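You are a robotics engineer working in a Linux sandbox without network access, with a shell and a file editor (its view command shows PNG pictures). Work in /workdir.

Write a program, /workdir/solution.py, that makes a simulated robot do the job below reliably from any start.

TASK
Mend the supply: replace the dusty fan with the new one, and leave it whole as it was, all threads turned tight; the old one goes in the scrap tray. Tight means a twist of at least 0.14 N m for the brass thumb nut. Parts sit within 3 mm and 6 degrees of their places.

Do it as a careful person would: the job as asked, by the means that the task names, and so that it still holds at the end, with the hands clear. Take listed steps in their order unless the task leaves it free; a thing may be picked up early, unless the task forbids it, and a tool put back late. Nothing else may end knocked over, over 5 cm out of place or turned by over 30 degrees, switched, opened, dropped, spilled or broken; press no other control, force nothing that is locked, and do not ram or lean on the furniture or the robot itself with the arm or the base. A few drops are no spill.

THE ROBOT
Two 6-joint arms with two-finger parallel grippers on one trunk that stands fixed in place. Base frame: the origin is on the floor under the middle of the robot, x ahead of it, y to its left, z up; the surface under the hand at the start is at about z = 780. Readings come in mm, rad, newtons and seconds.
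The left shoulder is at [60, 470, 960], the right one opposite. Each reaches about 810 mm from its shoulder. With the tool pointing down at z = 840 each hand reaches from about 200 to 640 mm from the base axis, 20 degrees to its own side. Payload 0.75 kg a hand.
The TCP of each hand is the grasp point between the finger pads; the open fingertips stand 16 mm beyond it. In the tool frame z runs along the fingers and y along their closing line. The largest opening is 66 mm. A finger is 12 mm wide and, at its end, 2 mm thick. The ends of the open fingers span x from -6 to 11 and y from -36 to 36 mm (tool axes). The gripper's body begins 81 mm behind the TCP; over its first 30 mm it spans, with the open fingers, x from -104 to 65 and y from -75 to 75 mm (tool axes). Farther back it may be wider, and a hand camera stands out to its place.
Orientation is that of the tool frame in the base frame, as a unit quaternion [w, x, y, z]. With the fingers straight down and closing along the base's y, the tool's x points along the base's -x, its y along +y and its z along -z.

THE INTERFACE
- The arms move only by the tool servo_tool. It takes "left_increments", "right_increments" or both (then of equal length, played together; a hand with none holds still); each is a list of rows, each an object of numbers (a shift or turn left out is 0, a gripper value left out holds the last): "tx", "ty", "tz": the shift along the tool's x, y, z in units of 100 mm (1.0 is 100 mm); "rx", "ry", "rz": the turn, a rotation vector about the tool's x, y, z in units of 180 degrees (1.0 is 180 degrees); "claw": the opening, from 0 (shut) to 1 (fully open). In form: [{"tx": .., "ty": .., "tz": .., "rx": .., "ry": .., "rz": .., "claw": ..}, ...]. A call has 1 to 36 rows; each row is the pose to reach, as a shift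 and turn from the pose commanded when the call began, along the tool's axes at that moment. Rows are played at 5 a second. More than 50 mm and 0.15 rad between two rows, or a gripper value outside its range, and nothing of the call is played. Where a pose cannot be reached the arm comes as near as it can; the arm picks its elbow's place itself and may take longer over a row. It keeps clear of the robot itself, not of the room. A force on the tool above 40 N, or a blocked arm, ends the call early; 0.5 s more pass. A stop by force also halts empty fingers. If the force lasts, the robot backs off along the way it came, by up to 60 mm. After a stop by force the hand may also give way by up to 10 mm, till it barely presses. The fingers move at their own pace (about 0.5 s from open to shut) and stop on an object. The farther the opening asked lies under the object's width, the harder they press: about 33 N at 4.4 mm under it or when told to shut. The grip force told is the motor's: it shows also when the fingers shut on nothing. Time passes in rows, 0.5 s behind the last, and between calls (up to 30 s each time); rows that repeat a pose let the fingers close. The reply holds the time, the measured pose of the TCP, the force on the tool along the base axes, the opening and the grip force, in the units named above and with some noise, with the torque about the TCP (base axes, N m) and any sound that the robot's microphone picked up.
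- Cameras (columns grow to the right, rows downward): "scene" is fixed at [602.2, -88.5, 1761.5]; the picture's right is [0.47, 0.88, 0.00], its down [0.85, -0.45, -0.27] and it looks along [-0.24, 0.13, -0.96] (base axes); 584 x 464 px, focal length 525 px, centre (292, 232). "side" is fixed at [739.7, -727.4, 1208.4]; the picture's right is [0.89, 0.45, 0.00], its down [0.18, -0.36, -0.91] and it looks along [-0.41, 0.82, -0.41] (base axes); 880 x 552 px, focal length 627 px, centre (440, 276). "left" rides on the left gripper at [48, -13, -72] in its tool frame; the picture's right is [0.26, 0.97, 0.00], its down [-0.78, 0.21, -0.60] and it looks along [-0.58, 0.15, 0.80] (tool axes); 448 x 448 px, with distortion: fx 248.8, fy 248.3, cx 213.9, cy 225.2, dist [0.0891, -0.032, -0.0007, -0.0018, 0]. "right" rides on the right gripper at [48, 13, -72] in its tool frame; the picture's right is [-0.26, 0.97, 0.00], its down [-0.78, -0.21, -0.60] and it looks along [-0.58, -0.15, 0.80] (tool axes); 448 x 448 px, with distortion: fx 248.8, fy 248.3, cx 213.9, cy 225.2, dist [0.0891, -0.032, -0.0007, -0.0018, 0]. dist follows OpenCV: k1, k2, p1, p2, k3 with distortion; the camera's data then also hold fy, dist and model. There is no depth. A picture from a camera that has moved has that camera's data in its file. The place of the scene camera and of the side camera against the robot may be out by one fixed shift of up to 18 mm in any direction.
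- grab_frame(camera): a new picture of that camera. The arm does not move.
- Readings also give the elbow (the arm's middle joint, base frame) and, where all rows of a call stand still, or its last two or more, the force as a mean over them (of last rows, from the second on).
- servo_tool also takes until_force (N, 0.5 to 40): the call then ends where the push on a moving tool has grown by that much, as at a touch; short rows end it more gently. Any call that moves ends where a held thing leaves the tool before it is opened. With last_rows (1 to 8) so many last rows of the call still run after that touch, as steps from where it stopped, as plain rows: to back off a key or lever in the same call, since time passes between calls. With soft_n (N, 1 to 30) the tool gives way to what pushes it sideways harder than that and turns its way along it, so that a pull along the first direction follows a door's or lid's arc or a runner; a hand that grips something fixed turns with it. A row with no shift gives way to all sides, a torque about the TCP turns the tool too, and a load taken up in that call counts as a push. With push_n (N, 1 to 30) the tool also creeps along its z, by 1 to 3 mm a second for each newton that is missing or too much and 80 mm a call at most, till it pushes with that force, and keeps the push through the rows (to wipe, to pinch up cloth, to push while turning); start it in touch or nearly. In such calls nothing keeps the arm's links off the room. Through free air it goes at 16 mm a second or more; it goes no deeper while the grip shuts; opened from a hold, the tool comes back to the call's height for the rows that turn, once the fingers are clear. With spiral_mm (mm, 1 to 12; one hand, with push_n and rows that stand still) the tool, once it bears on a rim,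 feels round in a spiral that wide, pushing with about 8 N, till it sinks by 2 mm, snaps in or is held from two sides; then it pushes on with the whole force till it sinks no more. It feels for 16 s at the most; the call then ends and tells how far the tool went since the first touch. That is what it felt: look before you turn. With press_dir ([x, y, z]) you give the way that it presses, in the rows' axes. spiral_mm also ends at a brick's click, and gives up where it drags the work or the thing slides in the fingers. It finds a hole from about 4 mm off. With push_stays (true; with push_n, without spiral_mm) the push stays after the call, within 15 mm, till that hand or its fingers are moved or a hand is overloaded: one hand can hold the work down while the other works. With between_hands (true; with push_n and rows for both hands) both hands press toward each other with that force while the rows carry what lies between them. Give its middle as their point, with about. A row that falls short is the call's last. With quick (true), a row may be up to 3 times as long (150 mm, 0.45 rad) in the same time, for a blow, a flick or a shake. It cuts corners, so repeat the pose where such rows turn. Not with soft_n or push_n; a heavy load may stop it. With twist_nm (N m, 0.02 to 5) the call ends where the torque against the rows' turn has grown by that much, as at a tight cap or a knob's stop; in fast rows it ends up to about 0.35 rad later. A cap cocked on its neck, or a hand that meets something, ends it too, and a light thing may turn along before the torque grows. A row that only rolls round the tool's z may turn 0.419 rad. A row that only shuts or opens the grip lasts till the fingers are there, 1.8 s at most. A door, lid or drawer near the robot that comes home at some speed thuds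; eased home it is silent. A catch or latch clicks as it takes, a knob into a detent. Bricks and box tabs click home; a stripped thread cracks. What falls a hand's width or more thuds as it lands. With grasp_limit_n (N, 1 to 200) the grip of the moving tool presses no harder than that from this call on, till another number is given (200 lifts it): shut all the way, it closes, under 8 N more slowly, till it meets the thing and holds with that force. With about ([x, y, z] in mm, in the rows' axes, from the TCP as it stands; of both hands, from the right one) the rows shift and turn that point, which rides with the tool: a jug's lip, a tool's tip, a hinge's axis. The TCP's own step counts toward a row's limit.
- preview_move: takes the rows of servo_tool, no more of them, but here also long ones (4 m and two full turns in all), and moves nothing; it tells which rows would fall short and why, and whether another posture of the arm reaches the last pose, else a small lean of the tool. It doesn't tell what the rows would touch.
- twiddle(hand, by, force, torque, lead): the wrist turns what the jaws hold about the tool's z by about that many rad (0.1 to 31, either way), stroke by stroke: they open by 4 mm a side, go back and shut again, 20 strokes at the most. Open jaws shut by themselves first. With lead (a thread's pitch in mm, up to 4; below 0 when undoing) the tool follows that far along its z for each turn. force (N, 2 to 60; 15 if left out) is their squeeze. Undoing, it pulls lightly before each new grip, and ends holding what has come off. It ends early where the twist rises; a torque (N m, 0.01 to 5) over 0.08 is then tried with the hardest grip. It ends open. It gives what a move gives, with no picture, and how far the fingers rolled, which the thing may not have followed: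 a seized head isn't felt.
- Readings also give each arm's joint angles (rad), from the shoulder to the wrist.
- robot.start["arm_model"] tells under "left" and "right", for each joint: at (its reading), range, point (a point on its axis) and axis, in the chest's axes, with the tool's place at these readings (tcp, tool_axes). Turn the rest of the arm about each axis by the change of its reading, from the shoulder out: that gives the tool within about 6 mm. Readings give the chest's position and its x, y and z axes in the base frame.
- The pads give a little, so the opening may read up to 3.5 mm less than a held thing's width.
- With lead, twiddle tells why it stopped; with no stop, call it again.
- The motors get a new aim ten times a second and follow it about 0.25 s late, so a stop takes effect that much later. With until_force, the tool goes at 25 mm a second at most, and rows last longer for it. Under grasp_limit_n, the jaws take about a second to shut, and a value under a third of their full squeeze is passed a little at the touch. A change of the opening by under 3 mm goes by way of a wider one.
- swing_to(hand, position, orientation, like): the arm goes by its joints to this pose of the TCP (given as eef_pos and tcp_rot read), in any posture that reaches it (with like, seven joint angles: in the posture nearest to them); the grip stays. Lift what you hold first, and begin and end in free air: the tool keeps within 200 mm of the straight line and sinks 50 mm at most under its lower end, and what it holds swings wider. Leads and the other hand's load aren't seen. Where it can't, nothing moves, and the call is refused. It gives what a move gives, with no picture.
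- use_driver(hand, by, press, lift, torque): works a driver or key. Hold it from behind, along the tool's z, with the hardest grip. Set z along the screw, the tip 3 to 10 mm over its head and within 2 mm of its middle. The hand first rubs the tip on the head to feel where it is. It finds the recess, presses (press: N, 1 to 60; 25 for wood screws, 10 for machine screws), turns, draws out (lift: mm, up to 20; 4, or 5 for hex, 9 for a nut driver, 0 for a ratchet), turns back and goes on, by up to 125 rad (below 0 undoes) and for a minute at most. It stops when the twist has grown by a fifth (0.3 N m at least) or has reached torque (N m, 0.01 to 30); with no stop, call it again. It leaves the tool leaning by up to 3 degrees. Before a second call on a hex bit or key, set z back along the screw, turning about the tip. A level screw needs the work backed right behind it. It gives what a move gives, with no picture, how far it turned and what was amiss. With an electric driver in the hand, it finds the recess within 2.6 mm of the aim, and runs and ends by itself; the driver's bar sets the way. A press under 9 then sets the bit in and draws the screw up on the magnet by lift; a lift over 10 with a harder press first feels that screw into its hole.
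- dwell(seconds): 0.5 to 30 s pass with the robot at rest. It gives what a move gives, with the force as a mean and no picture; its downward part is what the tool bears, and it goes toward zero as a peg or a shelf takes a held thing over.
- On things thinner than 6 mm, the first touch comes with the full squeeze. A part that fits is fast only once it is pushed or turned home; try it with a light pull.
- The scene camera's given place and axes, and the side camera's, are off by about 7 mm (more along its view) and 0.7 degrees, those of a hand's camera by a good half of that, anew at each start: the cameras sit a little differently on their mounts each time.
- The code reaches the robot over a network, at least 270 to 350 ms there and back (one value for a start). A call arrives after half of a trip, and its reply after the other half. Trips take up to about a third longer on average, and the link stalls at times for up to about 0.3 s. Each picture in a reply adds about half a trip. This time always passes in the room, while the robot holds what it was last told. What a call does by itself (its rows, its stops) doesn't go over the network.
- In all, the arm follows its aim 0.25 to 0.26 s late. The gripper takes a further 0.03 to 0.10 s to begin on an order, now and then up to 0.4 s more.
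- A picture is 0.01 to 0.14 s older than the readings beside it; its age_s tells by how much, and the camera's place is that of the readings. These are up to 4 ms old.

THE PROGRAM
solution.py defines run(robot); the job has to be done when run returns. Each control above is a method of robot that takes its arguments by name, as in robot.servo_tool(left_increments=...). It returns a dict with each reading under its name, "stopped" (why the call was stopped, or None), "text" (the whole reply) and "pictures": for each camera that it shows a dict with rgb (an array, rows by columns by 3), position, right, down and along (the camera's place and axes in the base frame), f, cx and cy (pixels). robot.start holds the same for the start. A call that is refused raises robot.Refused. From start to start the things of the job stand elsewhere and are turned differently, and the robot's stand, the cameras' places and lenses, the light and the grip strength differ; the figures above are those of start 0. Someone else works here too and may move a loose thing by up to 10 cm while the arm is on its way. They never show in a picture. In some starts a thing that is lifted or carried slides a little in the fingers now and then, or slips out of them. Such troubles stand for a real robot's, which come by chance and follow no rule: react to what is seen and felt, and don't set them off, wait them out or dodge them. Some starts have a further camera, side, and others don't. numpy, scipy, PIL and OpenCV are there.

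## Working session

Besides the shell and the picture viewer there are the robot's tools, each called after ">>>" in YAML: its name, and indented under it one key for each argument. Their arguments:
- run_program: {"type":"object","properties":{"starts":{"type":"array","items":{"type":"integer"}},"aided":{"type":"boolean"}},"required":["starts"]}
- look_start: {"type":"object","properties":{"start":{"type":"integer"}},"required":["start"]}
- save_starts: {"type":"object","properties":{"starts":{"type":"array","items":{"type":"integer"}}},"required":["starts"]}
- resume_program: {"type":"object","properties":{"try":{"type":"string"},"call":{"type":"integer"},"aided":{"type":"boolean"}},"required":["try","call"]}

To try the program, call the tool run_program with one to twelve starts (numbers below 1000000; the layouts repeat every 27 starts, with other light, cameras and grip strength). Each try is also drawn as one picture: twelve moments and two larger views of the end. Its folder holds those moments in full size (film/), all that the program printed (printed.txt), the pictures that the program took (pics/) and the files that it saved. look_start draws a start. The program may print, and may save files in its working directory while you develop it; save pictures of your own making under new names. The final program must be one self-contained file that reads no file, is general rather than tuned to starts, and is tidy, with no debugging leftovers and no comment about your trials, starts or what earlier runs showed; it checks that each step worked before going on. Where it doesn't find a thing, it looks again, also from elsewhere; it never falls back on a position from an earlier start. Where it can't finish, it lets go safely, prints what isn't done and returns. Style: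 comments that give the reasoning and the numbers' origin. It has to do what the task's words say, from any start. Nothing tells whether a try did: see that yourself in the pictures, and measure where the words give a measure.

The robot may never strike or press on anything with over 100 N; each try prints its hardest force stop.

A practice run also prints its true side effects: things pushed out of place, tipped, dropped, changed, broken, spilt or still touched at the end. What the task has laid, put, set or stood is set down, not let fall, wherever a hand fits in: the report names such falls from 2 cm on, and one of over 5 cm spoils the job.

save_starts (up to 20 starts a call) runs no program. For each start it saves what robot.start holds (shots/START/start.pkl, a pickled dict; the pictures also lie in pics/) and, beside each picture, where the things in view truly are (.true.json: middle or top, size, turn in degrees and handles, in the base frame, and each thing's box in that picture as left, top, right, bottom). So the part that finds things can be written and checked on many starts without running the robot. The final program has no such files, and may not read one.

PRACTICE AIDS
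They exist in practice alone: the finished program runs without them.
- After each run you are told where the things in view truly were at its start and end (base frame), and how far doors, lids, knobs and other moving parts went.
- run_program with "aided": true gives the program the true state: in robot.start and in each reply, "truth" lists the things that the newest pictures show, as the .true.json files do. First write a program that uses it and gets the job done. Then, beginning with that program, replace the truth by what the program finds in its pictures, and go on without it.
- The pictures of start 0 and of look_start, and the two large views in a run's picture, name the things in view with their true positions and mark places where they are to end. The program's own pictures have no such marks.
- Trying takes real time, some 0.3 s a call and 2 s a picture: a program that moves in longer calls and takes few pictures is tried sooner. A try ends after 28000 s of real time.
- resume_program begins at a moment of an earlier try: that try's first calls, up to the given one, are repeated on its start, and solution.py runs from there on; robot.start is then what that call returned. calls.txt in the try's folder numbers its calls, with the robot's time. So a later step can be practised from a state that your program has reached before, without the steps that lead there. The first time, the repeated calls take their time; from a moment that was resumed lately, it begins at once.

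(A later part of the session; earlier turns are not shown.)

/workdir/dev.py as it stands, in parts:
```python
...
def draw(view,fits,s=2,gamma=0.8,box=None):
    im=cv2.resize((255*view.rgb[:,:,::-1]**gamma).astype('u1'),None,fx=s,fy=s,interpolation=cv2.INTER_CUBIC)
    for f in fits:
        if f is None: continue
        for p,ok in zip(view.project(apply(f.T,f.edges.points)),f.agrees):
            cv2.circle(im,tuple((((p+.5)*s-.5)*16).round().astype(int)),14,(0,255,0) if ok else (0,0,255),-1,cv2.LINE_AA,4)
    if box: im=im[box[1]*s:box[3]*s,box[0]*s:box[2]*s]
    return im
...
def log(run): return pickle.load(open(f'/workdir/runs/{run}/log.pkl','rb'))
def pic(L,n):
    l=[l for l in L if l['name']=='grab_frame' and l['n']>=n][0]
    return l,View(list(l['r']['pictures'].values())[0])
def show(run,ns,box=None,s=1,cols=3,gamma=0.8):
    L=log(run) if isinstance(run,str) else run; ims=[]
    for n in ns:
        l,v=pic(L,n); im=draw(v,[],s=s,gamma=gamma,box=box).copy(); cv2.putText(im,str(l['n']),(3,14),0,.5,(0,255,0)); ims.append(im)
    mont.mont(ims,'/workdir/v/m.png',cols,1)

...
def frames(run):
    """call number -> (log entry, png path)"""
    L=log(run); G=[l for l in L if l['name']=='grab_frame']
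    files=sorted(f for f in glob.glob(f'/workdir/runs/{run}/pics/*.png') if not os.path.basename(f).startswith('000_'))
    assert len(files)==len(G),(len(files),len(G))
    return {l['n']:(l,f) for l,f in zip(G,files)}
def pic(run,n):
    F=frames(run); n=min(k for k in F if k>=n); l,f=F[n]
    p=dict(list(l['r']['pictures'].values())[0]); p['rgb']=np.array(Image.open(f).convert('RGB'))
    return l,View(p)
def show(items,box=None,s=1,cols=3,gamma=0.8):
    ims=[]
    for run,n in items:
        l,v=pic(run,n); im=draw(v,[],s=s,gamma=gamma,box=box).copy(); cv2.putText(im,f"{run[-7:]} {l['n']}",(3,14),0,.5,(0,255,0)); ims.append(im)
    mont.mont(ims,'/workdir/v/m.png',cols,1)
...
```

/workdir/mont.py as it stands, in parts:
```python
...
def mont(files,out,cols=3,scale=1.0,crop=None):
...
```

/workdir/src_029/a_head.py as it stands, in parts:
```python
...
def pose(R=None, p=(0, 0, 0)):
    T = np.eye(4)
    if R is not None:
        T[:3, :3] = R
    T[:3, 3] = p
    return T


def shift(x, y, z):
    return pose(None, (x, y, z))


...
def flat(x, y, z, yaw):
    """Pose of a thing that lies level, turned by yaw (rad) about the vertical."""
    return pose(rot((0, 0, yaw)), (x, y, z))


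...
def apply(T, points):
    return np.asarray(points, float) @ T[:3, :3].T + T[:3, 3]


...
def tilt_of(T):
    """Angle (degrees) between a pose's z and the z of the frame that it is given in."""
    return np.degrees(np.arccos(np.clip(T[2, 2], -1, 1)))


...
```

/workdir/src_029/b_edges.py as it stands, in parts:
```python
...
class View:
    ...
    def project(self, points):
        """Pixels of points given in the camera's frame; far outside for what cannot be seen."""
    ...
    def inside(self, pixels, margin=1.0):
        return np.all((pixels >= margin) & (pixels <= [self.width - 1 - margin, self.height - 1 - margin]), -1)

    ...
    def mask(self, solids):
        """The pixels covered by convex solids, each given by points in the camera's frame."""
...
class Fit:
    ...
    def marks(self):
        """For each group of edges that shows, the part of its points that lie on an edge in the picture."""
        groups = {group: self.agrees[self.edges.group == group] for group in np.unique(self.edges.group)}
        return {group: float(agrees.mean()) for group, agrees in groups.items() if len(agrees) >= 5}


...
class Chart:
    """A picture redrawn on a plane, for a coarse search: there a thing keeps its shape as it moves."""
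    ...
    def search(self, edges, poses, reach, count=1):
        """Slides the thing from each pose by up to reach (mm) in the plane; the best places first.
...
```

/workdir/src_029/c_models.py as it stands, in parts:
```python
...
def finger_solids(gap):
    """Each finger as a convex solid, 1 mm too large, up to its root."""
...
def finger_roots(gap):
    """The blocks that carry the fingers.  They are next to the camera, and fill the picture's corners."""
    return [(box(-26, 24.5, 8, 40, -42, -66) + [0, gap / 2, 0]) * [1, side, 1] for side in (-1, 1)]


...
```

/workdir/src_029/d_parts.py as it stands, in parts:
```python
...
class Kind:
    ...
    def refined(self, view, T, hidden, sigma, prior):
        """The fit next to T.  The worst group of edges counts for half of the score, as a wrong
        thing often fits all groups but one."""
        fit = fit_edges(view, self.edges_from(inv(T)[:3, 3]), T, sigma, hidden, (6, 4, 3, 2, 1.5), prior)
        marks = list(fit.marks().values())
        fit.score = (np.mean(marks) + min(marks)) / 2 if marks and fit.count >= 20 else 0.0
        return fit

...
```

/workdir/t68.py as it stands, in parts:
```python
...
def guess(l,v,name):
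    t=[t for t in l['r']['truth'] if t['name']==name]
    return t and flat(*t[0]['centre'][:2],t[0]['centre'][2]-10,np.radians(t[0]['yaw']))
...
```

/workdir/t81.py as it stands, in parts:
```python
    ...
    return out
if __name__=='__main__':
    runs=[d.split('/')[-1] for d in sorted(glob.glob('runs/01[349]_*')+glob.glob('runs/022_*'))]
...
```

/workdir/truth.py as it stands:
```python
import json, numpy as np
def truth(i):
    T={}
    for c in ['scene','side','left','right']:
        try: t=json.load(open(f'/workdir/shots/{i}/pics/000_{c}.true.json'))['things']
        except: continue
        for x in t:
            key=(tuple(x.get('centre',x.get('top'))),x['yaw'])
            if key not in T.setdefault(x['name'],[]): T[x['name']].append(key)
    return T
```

```bash
cd /workdir && cat src/g_0kin.py src/g_arm.py; cat exp/spy.py; cat exp/full.py; cat exp/e14.py
```

```text
# ---------------------------------------------------------------------------------------------
# The arm's kinematics
# ---------------------------------------------------------------------------------------------

class Chain:
    """Forward and inverse kinematics of one arm, from the model that the robot gives.

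    The six joints are the waist, the shoulder, the elbow, the forearm's roll, the wrist's pitch and
    the hand's roll; the model's seventh has no axis."""

    def __init__(self, model, chest):
        self.used = [i for i, axis in enumerate(model["axis"]) if norm(axis) > 0.5]
        self.at = np.array(model["at"])[self.used]
        self.range = np.array(model["range"])[self.used]
        self.points = apply(chest, np.array(model["point"])[self.used])
        self.axes = unit(np.array(model["axis"])[self.used] @ chest[:3, :3].T)
        u, _, vt = np.linalg.svd(np.array(model["tool_axes"]).T)
        self.tool = chest @ pose(u @ vt, model["tcp"])
        self.shoulder = self.points[1]
        self.span = norm(self.points[2] - self.points[1]) + norm(self.points[4] - self.points[2])
        upper, fore = self.points[2] - self.points[1], self.points[4] - self.points[2]
        self.straight = self.at[2] - np.arccos(unit(upper) @ unit(fore))    # the elbow's reading then
        self.hand_length = norm(self.tool[:3, 3] - self.points[4])

    def forward(self, q):
        """The tool's pose and the Jacobian (shift and turn in base axes for each joint)."""
        T, points, axes = np.eye(4), [], []
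        for angle, point, axis in zip(q - self.at, self.points, self.axes):
            points.append(apply(T, point))
            axes.append(T[:3, :3] @ axis)
            R = rot(axis * angle)
            T = T @ pose(R, point - R @ point)
        T = T @ self.tool
        return T, np.hstack([np.cross(axes, T[:3, 3] - points), axes]).T

    def inverse(self, T, q):
        """The joint angles next to q that give the pose T (whatever their ranges), or None."""
        q = np.array(q, float)
        for _ in range(40):
            now, jacobian = self.forward(q)
            error = difference(T, now)
            if norm(error[:3]) < 0.005 and norm(error[3:]) < 2e-5:
                return q
            step = np.linalg.lstsq(jacobian, error, rcond=None)[0]
            q += step * min(1, 0.3 / np.abs(step).max())        # a longer step may end in another posture
        return None

    def facing(self, T):
        """Joint angles to start from for the pose T: the waist and the hand are turned towards it."""
        def bearing(v):
            return np.arctan2(v[1], v[0])
        q = self.at.copy()
        turn = wrap(bearing(self.wrist(T) - self.shoulder) - bearing(self.wrist(self.tool) - self.shoulder))
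        q[0] += turn * self.axes[0, 2]
        q[5] += wrap(yaw_of(T) - yaw_of(self.tool) - turn) * self.axes[5, 2]
        return q

    def wrist(self, T):
        return T[:3, 3] - self.hand_length * T[:3, 2]

    def slack(self, T):
        """By how many mm the arm could still stretch with the tool at T."""
        return self.span - norm(self.wrist(T) - self.shoulder)


# ---------------------------------------------------------------------------------------------
# One arm: moving it, and knowing where its tool truly is
# ---------------------------------------------------------------------------------------------

class Trouble(Exception):
    """A step did not work, and the job cannot go on as planned."""


class Unseen(Trouble):
    """A thing does not show where it was looked for."""

    def __init__(self, name):
        super().__init__(f"the {name} is not to be seen")


class Slipped(Trouble):
    """What a hand held has left its jaws."""

    def __init__(self, arm):
        super().__init__(f"the {arm.held.kind.name} slipped out of the {arm.side} hand")
        self.arm = arm


DOWN = pose(np.diag([-1.0, 1.0, -1.0]))     # the tool over a level frame, fingers down
TIP = 15.2                                  # from the TCP to the fingers' ends
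TICK = 2 * np.pi / 4096                     # the step in which the joints are read
MOST_ROLL = 3.03                            # the last joint's range, less its friction
LEAST_SLACK = 12.0                          # an arm that is stretched further has no say over its reach

# How far the aim must lead each joint before it turns, downwards and upwards in its angle: its
# friction and, at the shoulder and the elbow, the arm's weight.  These change with posture and
# load, so they are learnt on the way, by up to LEAD_ROOM.
LEAD = np.array([[-2.5, -35, -12, -3, -4, -3], [2.5, -5, -4, 3, 3, 3]]) / 1000
LEAD_ROOM = np.array([6, 40, 0, 16, 16, 10]) / 1000


class Arm:
    """There are three poses of the tool: the aim that it was given, what the joints read, and the
    true one, which is the reading corrected by what the hand camera has shown."""

    def __init__(self, robot, side, latest):
        self.robot, self.side = robot, side
        self.latest = latest                    # the newest readings; both arms share them
        chest = pose(np.array(latest["chest axes"]).T, latest["chest position"])
        self.chain = Chain(latest["arm_model"][side], chest)
        self.aim = self.read
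        self.lead, self.lead_before_stop = LEAD.copy(), None
        self.sag, self.tilt = 0.0, np.zeros(3)  # from the read pose to the true one, in the waist's axes
        self.mount = inv(nominal_mount(side))   # the tool in the camera's frame
        self.mount_share = 0.0                  # how much of the fingers' outline speaks for that
        self.held, self.hold = None, None       # the part in the jaws, and its pose in the tool's frame

    def reading(self, name):
        return np.array(self.latest[f"{self.side}_{name}"], float)

    @property
    def read(self):
        w, x, y, z = self.reading("tcp_rot")
        return pose(Rotation.from_quat([x, y, z, w]).as_matrix(), self.reading("eef_pos"))

    @property
    def joints(self):
        return self.reading("joint angles")[self.chain.used]

    @property
    def gap(self):
        return float(self.reading("finger_gap"))

    def waist(self, T):
        way = T[:3, 3] - self.chain.shoulder
        return rot((0, 0, np.arctan2(way[1], way[0])))

    def error(self, T):
        """From the read pose to the true one, near T.  It comes from the joints, so it turns with the waist."""
        return np.concatenate([(0, 0, self.sag), self.waist(T) @ self.tilt])

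    @property
    def tool(self):
        return moved(self.read, self.error(self.read))

    @property
    def camera(self):
        return self.tool @ inv(self.mount)

    def as_read(self, T):
        return moved(T, -self.error(T))

    def call(self, control, **arguments):
        try:
            reply = getattr(self.robot, control)(**arguments)
        except self.robot.Refused as refusal:
            raise Trouble(f"{control} was refused: {refusal}") from None
        self.latest.update(reply)
        return reply

    def play(self, aims, gap=None, **options):
        """Plays the poses as rows.  Gives why they did not all run, or None.

        A row may be 50 mm and 0.15 rad long, or 0.419 rad if it only rolls; a call has 36 at most."""
        poses = []
        for aim in aims:
            before = poses[-1] if poses else self.aim
            step = small(inv(before) @ aim)
            rolls = norm(step[:5]) < 1e-3
            count = int(max(norm(step[:3]) / 49, norm(step[3:]) / (0.415 if rolls else 0.148))) + 1
            poses += [before @ from_small(step * k / count) for k in range(1, count + 1)]
        for first in range(0, len(poses), 36):
            batch = poses[first:first + 36]
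            claw = {} if gap is None else {"claw": gap / FULL_GAP}
            steps = [small(inv(self.aim) @ aim) / np.repeat([100, np.pi], 3) for aim in batch]
            rows = [dict(zip(("tx", "ty", "tz", "rx", "ry", "rz"), step.tolist()), **claw) for step in steps]
            reply = self.call("servo_tool", **{f"{self.side}_increments": rows}, **options)
            stop = reply["stopped"] or ("out of reach" if "out of reach" in reply["text"] else None)
            self.aim = self.read if stop else batch[-1]
            if stop:    # the robot now takes the shoulder's sag into its own aim, till the next swing
                if self.lead_before_stop is None:
                    self.lead_before_stop = self.lead.copy()
                self.lead[:, 1] -= self.lead[:, 1].mean() + 0.003
            # The pads give by up to 3.5 mm; jaws that shut further have lost their part.
            if self.held and self.gap < 2 * self.held.kind.half[0] - 6:
                raise Slipped(self)
            if stop:
                return stop
        return None

    @property
    def roll_sign(self):
        return float(np.sign(self.chain.axes[5] @ self.chain.tool[:3, 2]))

    @property
    def aims(self):
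        """The angles that the joints are told to take."""
        aims = self.chain.inverse(self.aim, self.joints)
        return self.joints if aims is None else aims

    def pose_for(self, aims):
        """The aim for some joint angles, kept just inside their ranges so that no row falls short."""
        aims = np.clip(aims, self.chain.range[:, 0] + 0.004, self.chain.range[:, 1] - 0.004)
        aims[2] = max(aims[2], self.chain.straight + 0.05)
        return self.chain.forward(aims)[0]

    def with_shoulder(self, lead):
        """The present aim, but with the shoulder's leading its angle by so much (rad)."""
        aims = self.aims
        aims[1] = self.joints[1] + lead
        return self.pose_for(aims)

    @property
    def resting(self):
        """An aim under which the arm stays where it is."""
        return self.with_shoulder(self.lead[:, 1].mean())

    def bearing(self, extra=0.0):
        """An aim under which the tool just begins to sink; each extra mrad presses with some 1.5 N."""
        return self.with_shoulder(self.lead[1, 1] + extra)

    def relax(self):
        """Takes the aim back to where the joints are, so that the hand does not spring when it lets go."""
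        self.play([self.pose_for(self.joints + self.lead.mean(0))] * 3)

    def follow(self, path, gap=None, free=True):
        """Runs through joint angles, each aim leading its joint in the way that it has to turn.

        The shoulder goes on creeping while its aim leads, so its lead is taken back at the end.
        A move through free air shows how good the leads were."""
        start = q = self.joints
        leads, ways, rows = self.aims - q, np.zeros(6), []
        moving = np.ptp([q] + path, axis=0) > TICK / 2
        for angles in path:
            ways = np.where(moving & (np.abs(angles - q) > 1e-5), np.sign(angles - q), ways)
            leads = np.select([ways < 0, ways > 0], self.lead, leads)
            q = angles
            rows.append(self.pose_for(q + leads))
        leads[1] = self.lead[:, 1].mean()
        stop = self.play(rows + rows[-1:] * 2 + [self.pose_for(q + leads)], gap)
        if free and not stop:
            self.learn(ways, q - self.joints, stuck=np.abs(self.joints - start) < TICK / 2)
        return stop

    def learn(self, ways, short, stuck):
        """Changes the leads of the joints that turned these ways and ended short by so much.

        A joint sticks and slips, so only about half of a miss is believed; less of it goes to the
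        lead for the other way.  A joint that did not start at all needs 3 ticks more at least."""
        # The elbow's miss moves the tool as half of it at the shoulder and half at the wrist would.
        short[[1, 4]] += short[2] / 2
        short = np.where(stuck, ways * np.maximum(1.5 * np.abs(short), 3 * TICK), short)
        short = np.clip(short, -0.02, 0.02) * np.abs(ways)
        self.lead += short * np.where([ways < 0, ways > 0], 0.55, [0.2, 0.45, 0, 0.3, 0.2, 0.2])
        self.lead = np.clip(self.lead, LEAD - LEAD_ROOM, LEAD + LEAD_ROOM)

    def leaned(self, T):
        """The true pose T, leaning about its TCP no more than it takes to bring it within reach."""
        for _ in range(5):
            short = LEAST_SLACK - self.chain.slack(self.as_read(T))
            if short > 0:
                axis = np.cross(T[:3, 2], unit(self.chain.wrist(T) - self.chain.shoulder))
                T = pose(rot(axis / (axis @ axis) * short / self.chain.hand_length) @ T[:3, :3], T[:3, 3])
        return T

    def way(self, goal, step):
        """Joint angles that lead to a pose in steps of at most so many mm, easing in and out.

        The wrist goes in a straight line, which stays within reach if both ends do, and the hand
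        rolls whichever way keeps its last joint within range.  Gives how far that joint should
        turn ahead, and the angles.  With the easing, the longest step is 1.25 of the mean."""
        q = self.joints
        start, wrist = self.chain.forward(q)[0], self.chain.wrist
        swing = np.cross(start[:3, 2], goal[:3, 2])
        swing = unit(swing) * np.arctan2(norm(swing), start[:3, 2] @ goal[:3, 2])
        travel = max(norm(goal[:3, 3] - start[:3, 3]), norm(wrist(goal) - wrist(start)))
        roll = rotvec((rot(swing) @ start[:3, :3]).T @ goal[:3, :3])[2]
        count = int(np.ceil(1.25 * max(travel / step, norm(swing) / 0.1, min(abs(roll), 0.8) / 0.12, 0.1)))
        parts = np.arange(1, count + 1) / count
        parts -= 0.25 * np.sin(2 * np.pi * parts) / (2 * np.pi)
        path = []
        for t in parts:
            R = rot(swing * t) @ start[:3, :3]
            point = wrist(start) + t * (wrist(goal) - wrist(start)) + self.chain.hand_length * R[:, 2]
            q = self.chain.inverse(pose(R, point), q)
            if q is None:
                raise Trouble(f"the {self.side} hand cannot reach {goal[:3, 3].round()}")
            path.append(q)
        roll = np.clip(wrap(q[5] + self.roll_sign * roll), -MOST_ROLL, MOST_ROLL) - q[5]
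        # Rows that only roll may be three times as fast, so most of a long roll comes first.
        ahead = np.sign(roll) * max(abs(roll) - 0.1 * count, 0)
        ahead = ahead if abs(ahead) > 0.5 else 0.0
        ahead = np.clip(self.joints[5] + ahead, -MOST_ROLL, MOST_ROLL) - self.joints[5] if ahead else 0.0
        return ahead, [q + np.eye(6)[5] * (ahead + t * (roll - ahead)) for q, t in zip(path, parts)]

    def move(self, goal, gap=None, step=35, free=True):
        """To a true pose, as near as the soft joints get at one go (2 to 3 mm), by step mm in a row.
        free says that the way is through free air, so that a stop means trouble."""
        target = self.as_read(self.leaned(goal))
        ahead, path = self.way(target, step)
        stop = None
        if ahead:
            stop = self.play(self.roll_rows(self.resting, ahead * self.roll_sign), gap)
            path = self.way(target, step)[1]
        stop = stop or self.follow(path, gap, free)
        if stop and free:
            raise Trouble(f"the {self.side} hand was stopped: {stop}")
< truncated lines 309-313 >
...n):
        """Lowers (or lifts) the tool by a few mm with the shoulder alone; gives how far it went."""
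        change, before = np.zeros(6), self.read[2, 3]
        change[1] = -down / self.chain.forward(self.joints)[1][2, 1]
        self.follow([self.joints + change], free=False)
        return before - self.read[2, 3]

    def correct(self, d, height):
        """Moves the tool by a small difference, with as few joints as will do; a miss in z that is
        under height is left as it is.

        Every joint that turns stops up to 1 mm off at the tool.  The waist and the wrist's pitch
        are the finest, and the shoulder alone moves the tool almost straight up or down; the price
        is a third of a degree of tilt for each mm along the arm."""
        jacobian = self.chain.forward(self.joints)[1]
        joints = [0, 4, 5] + ([1] if abs(d[2]) > height else [])
        rows = [0, 1, 5] + ([2] if abs(d[2]) > height else [])
        change = np.zeros(6)
        change[joints] = np.linalg.solve(jacobian[np.ix_(rows, joints)], d[rows])
        self.follow([self.joints + change])

    @staticmethod
    def roll_rows(start, angle):
        count = int(np.ceil(abs(angle) / 0.41))
        return [start @ flat(0, 0, 0, angle * k / count) for k in range(1, count + 1)]

    @property
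    def roll(self):
        """The last joint's angle; it grows as a nut is screwed in."""
        return self.joints[5] * self.roll_sign

    def roll_to(self, roll, start, gap):
        """Sets the jaws at the aim start, and then turns the last joint alone."""
        rows = self.roll_rows(start, roll - self.roll)
        stop = self.play([start] * 2 + rows + rows[-1:], gap)
        if stop:
            raise Trouble(f"the {self.side} hand was stopped: {stop}")

    def twist(self, angle, step, torque):
        """Rolls by an angle in steps, with the hardest grip, or till the twist has grown by the
        torque (N m); gives whether it has."""
        self.set_gap(0)
        start = self.bearing()
        self.play([start] * 2)
        rows = [start @ flat(0, 0, 0, turn) for turn in np.linspace(0, angle, int(angle / step) + 2)]
        return self.play(rows[1:], twist_nm=torque) is not None

    def touch_down(self, depth):
        """Taps downwards by so many mm, or till two taps in a row find the way blocked; gives how
        many mm were left.  A tap under 4 mm may not get the shoulder going; one of 7 mm presses
        with 20 N at the most."""
        lowest, blocked = self.read[2, 3] - depth, 0
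        while self.read[2, 3] > lowest + 1 and blocked < 2:
            blocked = blocked + 1 if self.tap(np.clip(self.read[2, 3] - lowest, 5, 7)) < 1.2 else 0
        return self.read[2, 3] - lowest

    def set_gap(self, gap):
        """Three rows and the half second behind them give the jaws time for their whole way."""
        self.play([self.resting] * 3, gap)

    def grip(self, part, place):
        """Shuts the jaws on a part that lies at this place.  They centre it and square it up, and
        their opening then reads about 1 mm under its width; up to 4 over it if it stays askew."""
        hold = inv(self.tool) @ (self.in_line(place) if part.kind.round else place)
        self.set_gap(0)
        if abs(self.gap - 2 * part.kind.half[0]) > 5:
            self.set_gap(part.kind.opening)
            raise Trouble(f"the {self.side} hand missed the {part.kind.name}")
        across = hold[:3, np.abs(hold[1, :2]).argmax()]
        middle = apply(hold, (0, 0, part.kind.pads)) * [1, 0, 1]
        R = rot(np.cross(across, [0, np.sign(across[1]), 0])) @ hold[:3, :3]
        self.held, self.hold = part, pose(R, middle) @ shift(0, 0, -part.kind.pads)

    def let_go(self, gap):
        self.held = None
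        self.set_gap(gap)

    def in_line(self, T):
        """The level pose at T's position that is turned as the hand is."""
        return flat(*T[:3, 3], np.arctan2(-self.tool[0, 1], self.tool[1, 1]))

    def swing(self, q):
        """To some joint angles by the robot's own joint move, after which the aim is known exactly."""
        lead = self.lead if self.lead_before_stop is None else self.lead_before_stop
        self.lead_before_stop = None
        aim, like = self.pose_for(q + lead.mean(0)), np.zeros(7)
        like[self.chain.used] = q
        x, y, z, w = Rotation.from_matrix(aim[:3, :3]).as_quat()
        self.call("swing_to", hand=self.side, position=aim[:3, 3].tolist(), orientation=[w, x, y, z],
                  like=like.tolist())
        self.aim, self.lead = aim, lead

    def picture(self):
        """A new picture.  While the fingers have not been seen well, it also serves to calibrate."""
        view = View(self.robot.grab_frame(camera=self.side)["pictures"][self.side])
        if self.mount_share < 0.97 and self.gap > FULL_GAP - 3:
            self.calibrate(view)
        return view

    def calibrate(self, view):
        """Finds the tool in the camera's frame from the outline of the open fingers.  The camera
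        sits up to 12 mm off its described place along its view, and 10 mm across."""
        edges, nominal = finger_edges(self.gap), inv(nominal_mount(self.side))
        depths = [shift(0, 0, depth) @ nominal for depth in range(-12, 13, 3)]
        found = Chart(view, shift(*nominal[:3, 3]), 100).search(edges, depths, 10, 5)
        for rough in [self.mount] + found:
            fit = fit_edges(view, edges, rough, (5, 5, 5, 0.3, 0.3, 0.3), reaches=(10, 6, 3, 2, 1.5), prior=nominal)
            share = fit.count / len(edges.points)
            if share > max(self.mount_share, 0.8):
                self.mount, self.mount_share = fit.T, share

    def fingers(self):
        return [apply(self.mount, solid) for solid in finger_solids(self.gap) + finger_roots(self.gap)]

    def in_front(self):
        """What hides the things beyond the hand from its camera."""
        held = [apply(self.mount @ self.hold, self.held.kind.solid(1.5))] if self.held else []
        return self.fingers() + held

    def level_by(self, T):
        """Learns how far the hand leans from its readings, from a level thing at T in the camera's frame."""
        levelling = self.waist(self.read).T @ np.cross((self.camera @ T)[:3, 2], [0, 0, 1])
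        self.tilt = rotvec(rot(levelling) @ rot(self.tilt))

    def gauge_by(self, T, height):
        """Learns how far the hand hangs under its readings, from a thing at T of known height."""
        self.sag = np.clip(self.sag + height - (self.camera @ T)[2, 3], -12, 12)

    def sees(self, T, height):
        """The place of a level thing that is seen at T: where the line of sight meets its known height."""
        eye, seen = self.camera[:3, 3], self.camera @ T
        sight = seen[:3, 3] - eye
        return flat(*(eye + sight * (height - eye[2]) / sight[2]), yaw_of(seen))

import pickle,traceback,time,sys
np.set_printoptions(precision=2,suppress=True,linewidth=200)
def deg(v): return np.r_[v[:3],np.degrees(v[3:])]
LOG=[]; DEPTH=[0]; STATE={}
class Spy:
    def __init__(s,robot): s._r=robot; s.start=robot.start; s.Refused=robot.Refused; s.n=0; s.t=0; s.seen={}; STATE['robot']=s
    def __getattr__(s,name):
        def f(**kw):
            r=getattr(s._r,name)(**kw); s.n+=1; s.t=r.get('time_s',s.t)
            q=dict(r); q['pictures']={c:{k:v for k,v in p.items() if k!='rgb'} for c,p in (r.get('pictures') or {}).items()}
            LOG.append(dict(n=s.n,name=name,kw=kw,r=q))
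            e=extra(r)
            if name!='grab_frame' and (e or r.get('stopped')): say('!!',name,e)
            return r
        return f
TRACE=open('trace.txt','w')
def say(*a): r=STATE['robot']; print(f'{r.n:4d} {r.t:6.1f}','  '*DEPTH[0],*a,file=TRACE,flush=True)
def extra(r): return [l for l in r['text'].split('\n') if l and not any(l.startswith(k) for k in ('time_s','left_','right_','chest','left joints','right joints'))]
def tr(*names):
    for l in LOG[::-1]:
        if l['name']=='grab_frame': return [(t['name'][-5:],t.get('centre'),t['yaw'],t.get('tilt')) for t in l['r'].get('truth',[]) if any(n in t['name'] for n in names) and 'centre' in t]
def name_of(x):
    if isinstance(x,Arm): return x.side[0].upper()
    if isinstance(x,Part): return x.kind.name
    if isinstance(x,np.ndarray) and x.shape==(4,4): return str(x[:3,3].round(1))
    if isinstance(x,(int,float,np.floating)): return f'{x:.1f}'
    return ''
def trace(cls,name,after=None,enter=True):
    raw=cls.__dict__[name]; static=isinstance(raw,staticmethod); f=raw.__func__ if static else raw
    def g(*a,**k):
        if enter: say(name,*[name_of(x) for x in a]); DEPTH[0]+=1
        try: out=f(*a,**k)
        except Trouble as e: say('xx',name,e); raise
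        finally: DEPTH[0]-=enter
        if after: after(out,*a)
        return out
    setattr(cls,name,staticmethod(g) if static else g)
def keep(**k):
    for l in LOG[::-1]:
        if l['name']=='grab_frame': l.setdefault('fits',[]).append(k); return
def saw_supply(out,job,arm,*a):
    P=inv(job.supply.place)@arm.tool; f=STATE['lid']
    keep(kind='lid',T=f.T,mount=arm.mount,gap=arm.gap,parts=[p.name for p in job.supply.parts],nuts=set(job.supply.nuts),hold=arm.hold if arm.held else None,held=arm.held.kind.name if arm.held else None,score=f.score)
    say(f'lid {f.score:.2f} tcp',P[:3,3].round(1),f'tilt {tilt_of(P@DOWN):.1f} at',job.supply.place[:2,3].round(0),f'{np.degrees(yaw_of(job.supply.place)):.0f}','err',deg(np.r_[0,0,arm.sag,arm.tilt])[2:5].round(1))
def saw_part(out,job,arm,part,*a):
    f=STATE['part']; keep(kind=part.kind.name,T=f.T,mount=arm.mount,gap=arm.gap,score=f.score)
    say(f'part {part.kind.name} {f.score:.2f} at',part.place[:3,3].round(1),f'{np.degrees(yaw_of(part.place)):.0f} tcp',(inv(part.place)@arm.tool)[:3,3].round(1),'err',deg(np.r_[0,0,arm.sag,arm.tilt])[2:5].round(1),tr(part.kind.name))
def saw_held(out,arm,view):
    f=STATE['part']; keep(kind='held '+arm.held.kind.name,T=f.T,mount=arm.mount,gap=arm.gap,score=f.score)
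    say(f'held {f.score:.2f}',len(STATE['all']),arm.hold[:3,3].round(1),'axis',np.degrees(arm.hold[:2,2]).round(1),'gap',arm.gap)
_fits=Kind.fits
def fits(*a,**k):
    for f in _fits(*a,**k): STATE['part']=f; yield f
Kind.fits=fits
_refined=Kind.refined
def refined(*a,**k):
    f=_refined(*a,**k); STATE.setdefault('all',[]).append(f); return f
Kind.refined=refined
_held=Hands.see_held
def held(arm,view):
    STATE['all']=[]; out=_held(arm,view); A=STATE['all']
    STATE['part']=next((f for f in A if np.allclose(f.T,arm.mount@arm.hold)),max(A,key=lambda f:f.score)); return out
Hands.see_held=staticmethod(held)
_round=Hands.right_way_round
def rwr(self,view,T):
    say('label',np.array([likeness(label_print(view,T@flat(0,0,0,y)),self.label) for y in QUARTERS])); return _round(self,view,T)
Hands.right_way_round=rwr
trace(Supply,'fit',lambda out,*a:STATE.update(lid=out),False)
trace(Hands,'see_supply',saw_supply,False); trace(Hands,'see_part',saw_part,False); trace(Hands,'see_held',saw_held,False)
trace(Hands,'align',lambda out,*a:say('aligned'),False)
trace(Job,'nut_height',lambda out,*a:say('nut height',None if out is None else round(out,2),a[0].supply.nuts,f"{STATE['part'].score:.2f}",tr('nut','supply')),False)
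trace(Job,'sits',lambda out,job,part,floor,view:say('sits',out,f"{STATE['part'].score:.2f}",deg(small(inv(job.seat(floor))@job.worker.camera@STATE['part'].T))),False)
trace(Arm,'twist',lambda out,arm,*a:say('twist',a,out,f'roll {arm.roll:.2f} gap {arm.gap} M',arm.reading('ft_torque')),False)
trace(Arm,'tap',lambda out,arm,down:say(f'tap {down:.1f} -> {out:.1f}'),False)
trace(Arm,'correct',lambda out,arm,d,*a:say('correct',deg(d/.85).round(1)),False)
trace(Arm,'move',lambda out,arm,goal,*a:say('move',arm.side[0],goal[:3,3].round(0),'miss',deg(difference(arm.tool,goal)).round(1),f'slack {arm.chain.slack(arm.read):.0f} lead',(arm.lead[:,1]*1000).round().astype(int)),False)
trace(Arm,'roll_to',lambda out,arm,*a:say(f'rolled {arm.roll:.2f} gap {arm.gap} M',arm.reading('ft_torque')),False)
trace(Arm,'grip',lambda out,arm,*a:say('gripped',arm.gap,arm.reading('grip_force'),arm.hold[:3,3].round(1)),False)
trace(Job,'held_on_lid',lambda P,*a:say('on lid',P[:3,3].round(2),'rot',np.degrees(rotvec(flat(0,0,0,0)@P)).round(1) if not a[0].worker.held.kind.round else np.degrees(P[:2,2]).round(1),tr(a[0].worker.held.kind.name)),False)
for n in ('fetch','find','set_down','lay_aside','visit_supply','close_in'): trace(Hands,n)
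for n in Job.__dict__:
    if n in ('survey','draw_near','round_nut','take_off_nut','nut_comes_off','put_on_nut','screw_down','take_off','scrap_old_fan','lay_in_tray','make_ready','thread_on','mount','tighten','clear_hands','recover','find_on_supply','pick_up','put_away','slide','push_back','start_nut','comes_away','lift_off','lower_on'): trace(Job,n)
def spied(main):
    def run(robot):
        try: main(Spy(robot))
        except Exception: traceback.print_exc(file=sys.stdout); traceback.print_exc(file=TRACE)
        finally:
            pickle.dump(LOG,open('log.pkl','wb')); say('END')
    return run
run=spied(lambda robot: Job(robot).mend())
def main(robot):
    j=Job(robot); seed=int(abs(robot.start['left_eef_pos'][0])*1000+abs(robot.start['left_eef_pos'][1])*10+robot.start['pictures']['scene']['rgb'][::9,::9].sum()); rng=np.random.default_rng(seed)
    plan={'which':list(rng.choice(['nut1','nut2','nut1','nut2','guard','old'],1))+list(rng.choice(['new','guard2','nut3','nut4'],1))}
    say('PLAN',plan); count=collections.Counter()
    def slip(arm):
        part=arm.held; j.rise(arm) if rng.random()<.6 else None
        b=rng.uniform(0,6.3); far=rng.choice([5,10,15,25])
        arm.move(shift(far*np.cos(b),far*np.sin(b),3)@arm.tool); A=arm.resting
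        arm.held=None; arm.play([A]*3,part.kind.opening); robot.dwell(seconds=2); arm.held=part
        T=robot.grab_frame(camera=arm.side)['truth']+robot.grab_frame(camera='scene')['truth']
        say('DROP',part.kind.name,far,sorted({(tuple(apply(inv(j.supply.place),t['centre']).round().tolist()),t.get('tilt')) for t in T if part.kind.name in t['name'] and 'centre' in t}))
        arm.set_gap(0)
    def tag(part,going):
        k={NUT:'nut',GUARD:'guard',OLD_FAN:'old',NEW_FAN:'new'}[part.kind]
        if k=='nut': return 'nut%d'%((3+len(j.supply.nuts)) if going else (2-len(j.supply.nuts)))
        return k+'2' if k=='guard' and going else k
    def due(part,going):
        t=tag(part,going)
        if t in plan['which']: plan['which'].remove(t); return True
    comes=j.nut_comes_off
    def nut_comes_off(stud):
        out=comes(stud)
        if out and due(j.worker.held,False): slip(j.worker)
        return out
    j.nut_comes_off=nut_comes_off
    take=j.take_off
    def take_off(part):
        take(part)
        if due(part,False): slip(j.worker)
    j.take_off=take_off
    thread=j.thread_on
    def thread_on(point,place):
        if due(j.worker.held,True): slip(j.worker)
        thread(point,place)
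    j.thread_on=thread_on
    j.mend()
run=spied(main)
```

```bash
cd /workdir && grep -n "slipped\|recover\|find \|xx" runs/034_start175/trace.txt | head -40; grep -n "slipped\|recover\|xx" runs/034_start196/trace.txt | head; cat runs/034_start175/printed.txt | head -20; ls runs/034_start175/ runs/028_start140
```

```text
211: 155  320.0      find  R dusty fan [ 463.4 -236.4  913.9]
231: 170  346.2      find  R scrap tray [516.7 -82.5 897.7]
236: 174  355.2      find  R scrap tray [517.3 -79.5 897.7]
255: 189  380.4        find  L new fan [522.1 159.1 915. ]
297: 218  437.8        find  R new fan [270.6  72.1 913.6]
390: 272  521.7        find  R guard [ 366.4 -274.4  912. ]
412: 290  554.3    xx move the guard slipped out of the right hand
413: 290  554.3    xx mount the guard slipped out of the right hand
416: 291  555.8      xx put_away the guard slipped out of the right hand
417: 292  557.2    recover  R guard [ 329.6 -130.5  896.5]
418: 292  557.2      find  R guard [ 329.6 -130.5  930. ]
420: 295  559.9        xx see_part the guard is not to be seen
429: 300  570.6        find  R guard [ 334.8 -161.8  912. ]
432: 304  579.2          xx see_part the guard is not to be seen
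437: 311  594.7        xx see_part the guard is not to be seen
438: 311  594.7        xx fetch the guard is not to be seen
439: 311  594.7      xx make_ready the guard is not to be seen
440: 311  594.7    xx mount the guard is not to be seen
449: 315  604.7        find  R guard [ 335.9 -164.1  912. ]
452: 319  613.4          xx see_part the guard is not to be seen
457: 326  629.1        xx see_part the guard is not to be seen
458: 326  629.1        xx fetch the guard is not to be seen
459: 326  629.1      xx make_ready the guard is not to be seen
460: 326  629.1    xx mount the guard is not to be seen
469: 330  638.8        find  R guard [ 336.3 -163.5  912. ]
472: 334  647.6          xx see_part the guard is not to be seen
477: 341  663.2        xx see_part the guard is not to be seen
478: 341  663.2        xx fetch the guard is not to be seen
479: 341  663.2      xx make_ready the guard is not to be seen
480: 341  663.2    xx mount the guard is not to be seen
489: 345  673.0        find  R guard [ 336.3 -163.3  912. ]
492: 349  681.8          xx see_part the guard is not to be seen
494: 352  688.7          xx see_part the guard is not to be seen
496: 354  691.7          xx see_part the guard is not to be seen
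498: 357  697.6          xx see_part the guard is not to be seen
500: 360  703.6          xx see_part the guard is not to be seen
502: 363  711.2          xx see_part the guard is not to be seen
504: 366  717.2          xx see_part the guard is not to be seen
506: 369  723.1          xx see_part the guard is not to be seen
508: 372  729.0          xx see_part the guard is not to be seen
178: 145  271.8        xx move the thumb nut slipped out of the left hand
179: 145  271.8        xx set_down the thumb nut slipped out of the left hand
180: 145  271.8      xx lay_aside the thumb nut slipped out of the left hand
181: 145  271.8    xx take_off_nut the thumb nut slipped out of the left hand
184: 146  273.2      xx put_away the thumb nut slipped out of the left hand
185: 147  275.0    recover  L thumb nut [397.8 115.7 894.3]
193: 154  283.3        xx see_part the thumb nut is not to be seen
195: 156  285.6        xx see_part the thumb nut is not to be seen
197: 158  288.2        xx see_part the thumb nut is not to be seen
199: 161  293.6        xx see_part the thumb nut is not to be seen
Trouble at 'mount the guard': the guard slipped out of the right hand.
Trouble at 'mount the guard': the guard is not to be seen.
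Trouble at 'mount the guard': the guard is not to be seen.
Trouble at 'mount the guard': the guard is not to be seen.
Trouble at 'mount the guard': the guard is not to be seen.
Trouble at 'mount the guard': the guard is not to be seen.
Trouble at 'mount the guard': the guard is not to be seen.
Not done: mount the guard, put on the near nut, put on the far nut, tighten the far nut, tighten the near nut.
runs/028_start140:
calls.txt
film
film.png
log.pkl
pics
printed.txt
solution.py
trace.txt

runs/034_start175/:
calls.txt
film
film.png
log.pkl
pics
printed.txt
solution.py
trace.txt
```

```bash
cd /workdir && cat > t100.py <<'E'
from dev import *
F=frames('034_start175'); print([(n,l['kw']['camera'][0]) for n,(l,f) in F.items() if 280<n<380])
show([('034_start175',n) for n in (295,298,304,307,310,313)],s=1,cols=3)
E
python3 t100.py
```

```text
[(282, 'r'), (284, 'r'), (286, 'r'), (295, 'r'), (298, 'r'), (300, 'r'), (304, 'r'), (307, 'r'), (311, 'r'), (315, 'r'), (319, 'r'), (322, 'r'), (326, 'r'), (330, 'r'), (334, 'r'), (337, 'r'), (341, 'r'), (345, 'r'), (349, 'r'), (352, 'r'), (354, 'r'), (357, 'r'), (360, 'r'), (363, 'r'), (366, 'r'), (369, 'r'), (372, 'r'), (375, 'r'), (377, 'r')]
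```

View /workdir/v/m.png

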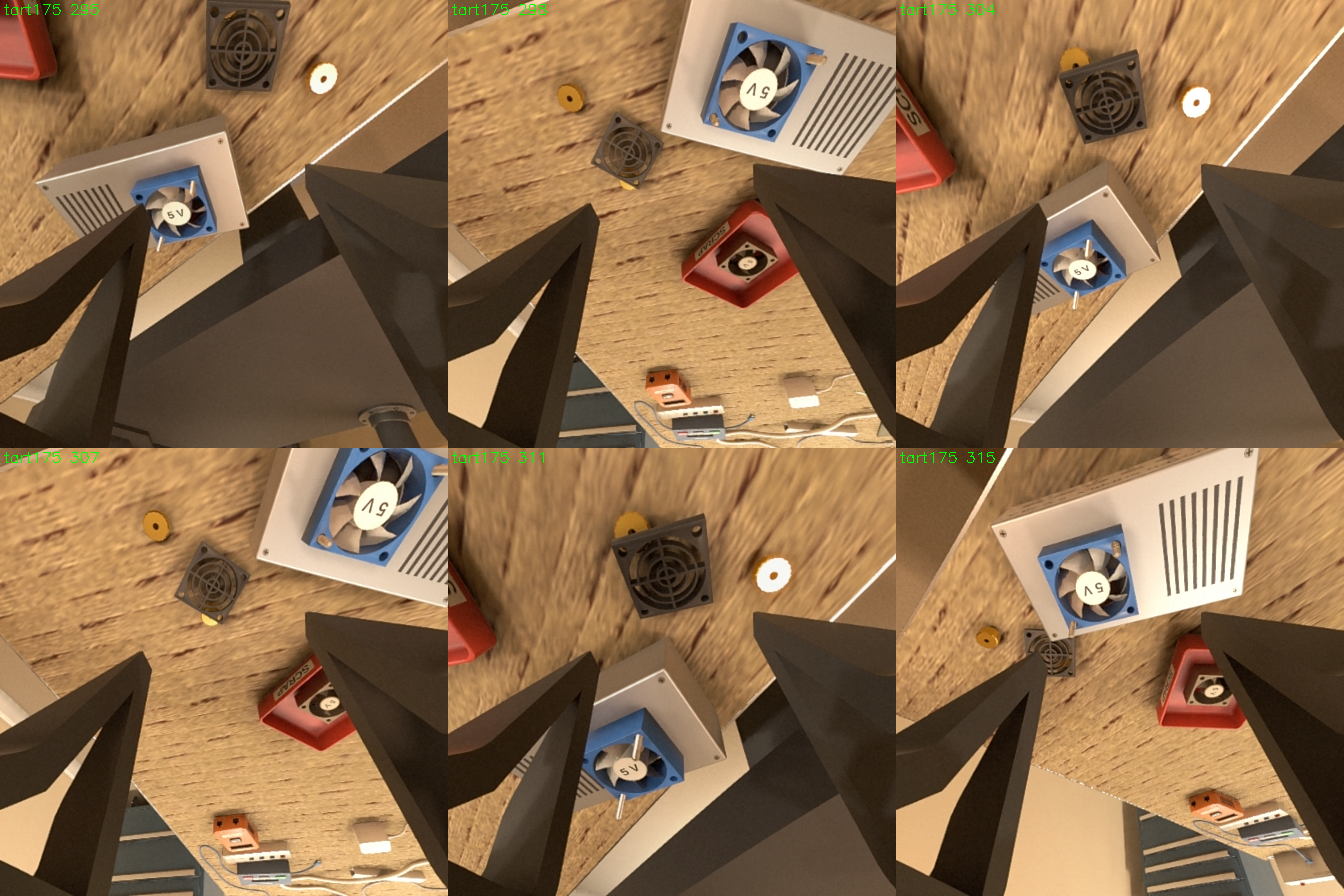

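```bash
cd /workdir && cat > t101.py <<'E'
from dev import *
import time,sys
def tilt(angle,bearing): return pose(rot(np.radians(angle)*np.array([np.cos(bearing),np.sin(bearing),0])))
TILTS=[np.eye(4)]+[tilt(a,b*2*np.pi/n) for a,n in ((15,6),(30,12),(45,16)) for b in range(n)]
def propped_fits(kind,view,guess,hidden,doubt,ncand=6):
    eye=lambda T:inv(T)[:3,3]
    edges=kind.edges_from(eye(guess))
    chart=Chart(view,guess@shift(0,0,kind.height+10),doubt+1.8*kind.half[0]+20,hidden)
    turns=[flat(0,0,0,a) for a in np.radians(np.arange(-45,45,7.5))]
    t0=time.time()
    spots=chart.search(edges,[guess@shift(0,0,z)@t for t in turns for z in (0,12,24)],doubt,ncand)
    out=[]
    for k,spot in enumerate(spots):
        e=kind.edges_from(eye(spot))
        top=shift(0,0,kind.height)
        local=Chart(view,spot@top,10+1.8*kind.half[0]+10,hidden)
        poses=[spot@top@t@turn@inv(top) for t in TILTS for turn in turns]
        for T in local.search(e,poses,10,1):
            for i in range(2):
                f=kind.refined(view,T,hidden,(30,30,15,10,10,10),T); T=f.T
            out.append((k,f))
    return out,time.time()-t0
if __name__=='__main__':
  for run,ns,c in (('034_start175',(295,298,300,304,307,311,315),(335,-163)),('028_start140',[n for n,(l,f) in frames('028_start140').items() if 322<n<395],(503,-172))):
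    L=log(run); mount=[f['mount'] for l in L for f in l.get('fits',[]) if l['kw']['camera']==frames(run)[ns[0]][0]['kw']['camera']][-1]
    for n in ns:
        l,v=pic(run,n)
        if l['kw']['camera']=='scene': continue
        hidden=v.mask([apply(mount,s) for s in finger_solids(66)+finger_roots(66)])
        cam=v.given; guess=inv(cam)@flat(c[0]+40,c[1]-30,780,0)
        px=v.project(apply(inv(cam),[c[0],c[1],795]))
        if not v.inside(px,20): continue
        out,t=propped_fits(GUARD,v,guess,hidden,100)
        k,f=max(out,key=lambda o:o[1].score); S=cam@f.T
        print(run,n,px.round(),f'{t:.1f}s',k,f'{f.score:.2f}',S[:3,3].round(),np.degrees(S[:2,2]).round(),f'{tilt_of(S):.0f}',[round(o[1].score,2) for o in out])
E
python3 t101.py
```

```text
034_start175 295 [230.  69.] 3.8s 1 0.91 [ 337. -177.  789.] [-11.  15.] 19 [np.float64(0.9), np.float64(0.91), np.float64(0.91), np.float64(0.9), np.float64(0.9), np.float64(0.91)]
034_start175 298 [183. 137.] 4.3s 2 0.87 [ 348. -172.  788.] [-7. 15.] 16 [np.float64(0.86), np.float64(0.78), np.float64(0.87), np.float64(0.82), np.float64(0.81), np.float64(0.78)]
034_start175 300 [151. 185.] 4.3s 5 0.76 [ 352. -179.  787.] [-11.  13.] 18 [np.float64(0.27), np.float64(0.29), np.float64(0.29), np.float64(0.29), np.float64(0.29), np.float64(0.76)]
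034_start175 304 [207. 121.] 4.0s 3 0.86 [ 338. -175.  788.] [-11.  14.] 18 [np.float64(0.86), np.float64(0.86), np.float64(0.85), np.float64(0.86), np.float64(0.85), np.float64(0.85)]
034_start175 307 [216. 121.] 3.9s 1 0.81 [ 348. -172.  788.] [-9. 13.] 16 [np.float64(0.76), np.float64(0.81), np.float64(0.78), np.float64(0.81), np.float64(0.78), np.float64(0.79)]
034_start175 311 [216. 153.] 4.3s 1 0.91 [ 341. -178.  786.] [-11.  15.] 19 [np.float64(0.9), np.float64(0.91), np.float64(0.91), np.float64(0.91), np.float64(0.91), np.float64(0.91)]
034_start175 315 [150. 190.] 4.0s 0 0.30 [ 359. -100.  768.] [ 16. -18.] 25 [np.float64(0.3), np.float64(0.27), np.float64(0.23), np.float64(0.28), np.float64(0.21), np.float64(0.27)]
028_start140 323 [204. 129.] 4.1s 3 0.88 [ 504. -178.  796.] [-11. -29.] 33 [np.float64(0.45), np.float64(0.45), np.float64(0.48), np.float64(0.88), np.float64(0.88), np.float64(0.88)]
028_start140 326 [222. 101.] 3.9s 4 0.82 [ 505. -170.  796.] [-11. -30.] 33 [np.float64(0.45), np.float64(0.44), np.float64(0.44), np.float64(0.82), np.float64(0.82), np.float64(0.45)]
028_start140 351 [348. 172.] 4.1s 0 0.32 [441. -89. 781.] [ 44. -13.] 53 [np.float64(0.32), np.float64(0.26), np.float64(0.27), np.float64(0.3), np.float64(0.28), np.float64(0.24)]
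028_start140 352 [348. 172.] 4.1s 0 0.32 [441. -90. 780.] [ 44. -12.] 53 [np.float64(0.32), np.float64(0.21), np.float64(0.26), np.float64(0.31), np.float64(0.27), np.float64(0.24)]
028_start140 353 [348. 172.] 4.1s 0 0.31 [441. -90. 780.] [ 44. -13.] 53 [np.float64(0.31), np.float64(0.28), np.float64(0.25), np.float64(0.23), np.float64(0.29), np.float64(0.24)]
028_start140 356 [167. 233.] 4.1s 3 0.51 [ 557. -177.  780.] [46. -2.] 53 [np.float64(0.31), np.float64(0.29), np.float64(0.32), np.float64(0.51), np.float64(0.26), np.float64(0.45)]
028_start140 357 [167. 233.] 3.9s 5 0.45 [479. -73. 841.] [49.  2.] 60 [np.float64(0.3), np.float64(0.26), np.float64(0.25), np.float64(0.26), np.float64(0.31), np.float64(0.45)]
028_start140 358 [167. 233.] 4.0s 3 0.87 [ 577. -254.  782.] [42. -4.] 47 [np.float64(0.28), np.float64(0.24), np.float64(0.27), np.float64(0.87), np.float64(0.28), np.float64(0.54)]
028_start140 361 [30. 23.] 4.3s 5 0.63 [ 573. -142.  753.] [47. -5.] 55 [np.float64(0.4), np.float64(0.34), np.float64(0.4), np.float64(0.35), np.float64(0.38), np.float64(0.63)]
028_start140 362 [30. 23.] 4.3s 5 0.55 [ 569. -105.  821.] [41.  4.] 46 [np.float64(0.42), np.float64(0.33), np.float64(0.41), np.float64(0.49), np.float64(0.35), np.float64(0.55)]
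028_start140 363 [30. 23.] 4.0s 3 0.51 [ 529. -131.  819.] [47. -2.] 55 [np.float64(0.43), np.float64(0.3), np.float64(0.38), np.float64(0.51), np.float64(0.42), np.float64(0.35)]
028_start140 371 [163. 244.] 4.1s 5 0.65 [ 586. -122.  749.] [44. -1.] 51 [np.float64(0.27), np.float64(0.23), np.float64(0.28), np.float64(0.27), np.float64(0.26), np.float64(0.65)]
028_start140 375 [198. 107.] 4.4s 4 0.86 [ 510. -176.  797.] [-11. -31.] 35 [np.float64(0.43), np.float64(0.43), np.float64(0.43), np.float64(0.45), np.float64(0.86), np.float64(0.86)]
028_start140 379 [228. 103.] 4.1s 4 0.86 [ 505. -171.  796.] [-11. -30.] 33 [np.float64(0.45), np.float64(0.44), np.float64(0.45), np.float64(0.86), np.float64(0.86), np.float64(0.86)]
```

```bash
cd /workdir && cat > t102.py <<'E'
from t101 import *
run='028_start140'; ims=[]
for n in (351,356,358,371):
    L=log(run); l,v=pic(run,n); mount=[f['mount'] for k in L for f in k.get('fits',[]) if k['kw']['camera']==l['kw']['camera']][-1]
    hidden=v.mask([apply(mount,s) for s in finger_solids(66)+finger_roots(66)])
    out,t=propped_fits(GUARD,v,inv(v.given)@flat(543,-202,780,0),hidden,100)
    k,f=max(out,key=lambda o:o[1].score); print(n,f.score,f.count,len(f.agrees),f.marks(),f.T[:3,3].round())
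    ims.append(draw(v,[f],s=2,box=(50,100,400,350)))
mont.mont(ims,'v/m.png',2,1)
E
python3 t102.py
```

```text
351 0.32226399331662486 98 272 {np.str_('grille'): 0.26785714285714285, np.str_('holes'): 0.30952380952380953, np.str_('outline'): 0.5526315789473685} [ 26. -81. 230.]
356 0.5050102702626654 152 278 {np.str_('grille'): 0.6120689655172413, np.str_('holes'): 0.5232558139534884, np.str_('outline'): 0.47368421052631576} [-23.  38. 316.]
358 0.8671933456830483 252 275 {np.str_('grille'): 0.9826086956521739, np.str_('holes'): 0.9047619047619048, np.str_('outline'): 0.8289473684210527} [-73.  88. 352.]
371 0.6479741019214702 195 274 {np.str_('grille'): 0.7456140350877193, np.str_('holes'): 0.7738095238095238, np.str_('outline'): 0.5921052631578947} [ 38.  22. 321.]
```

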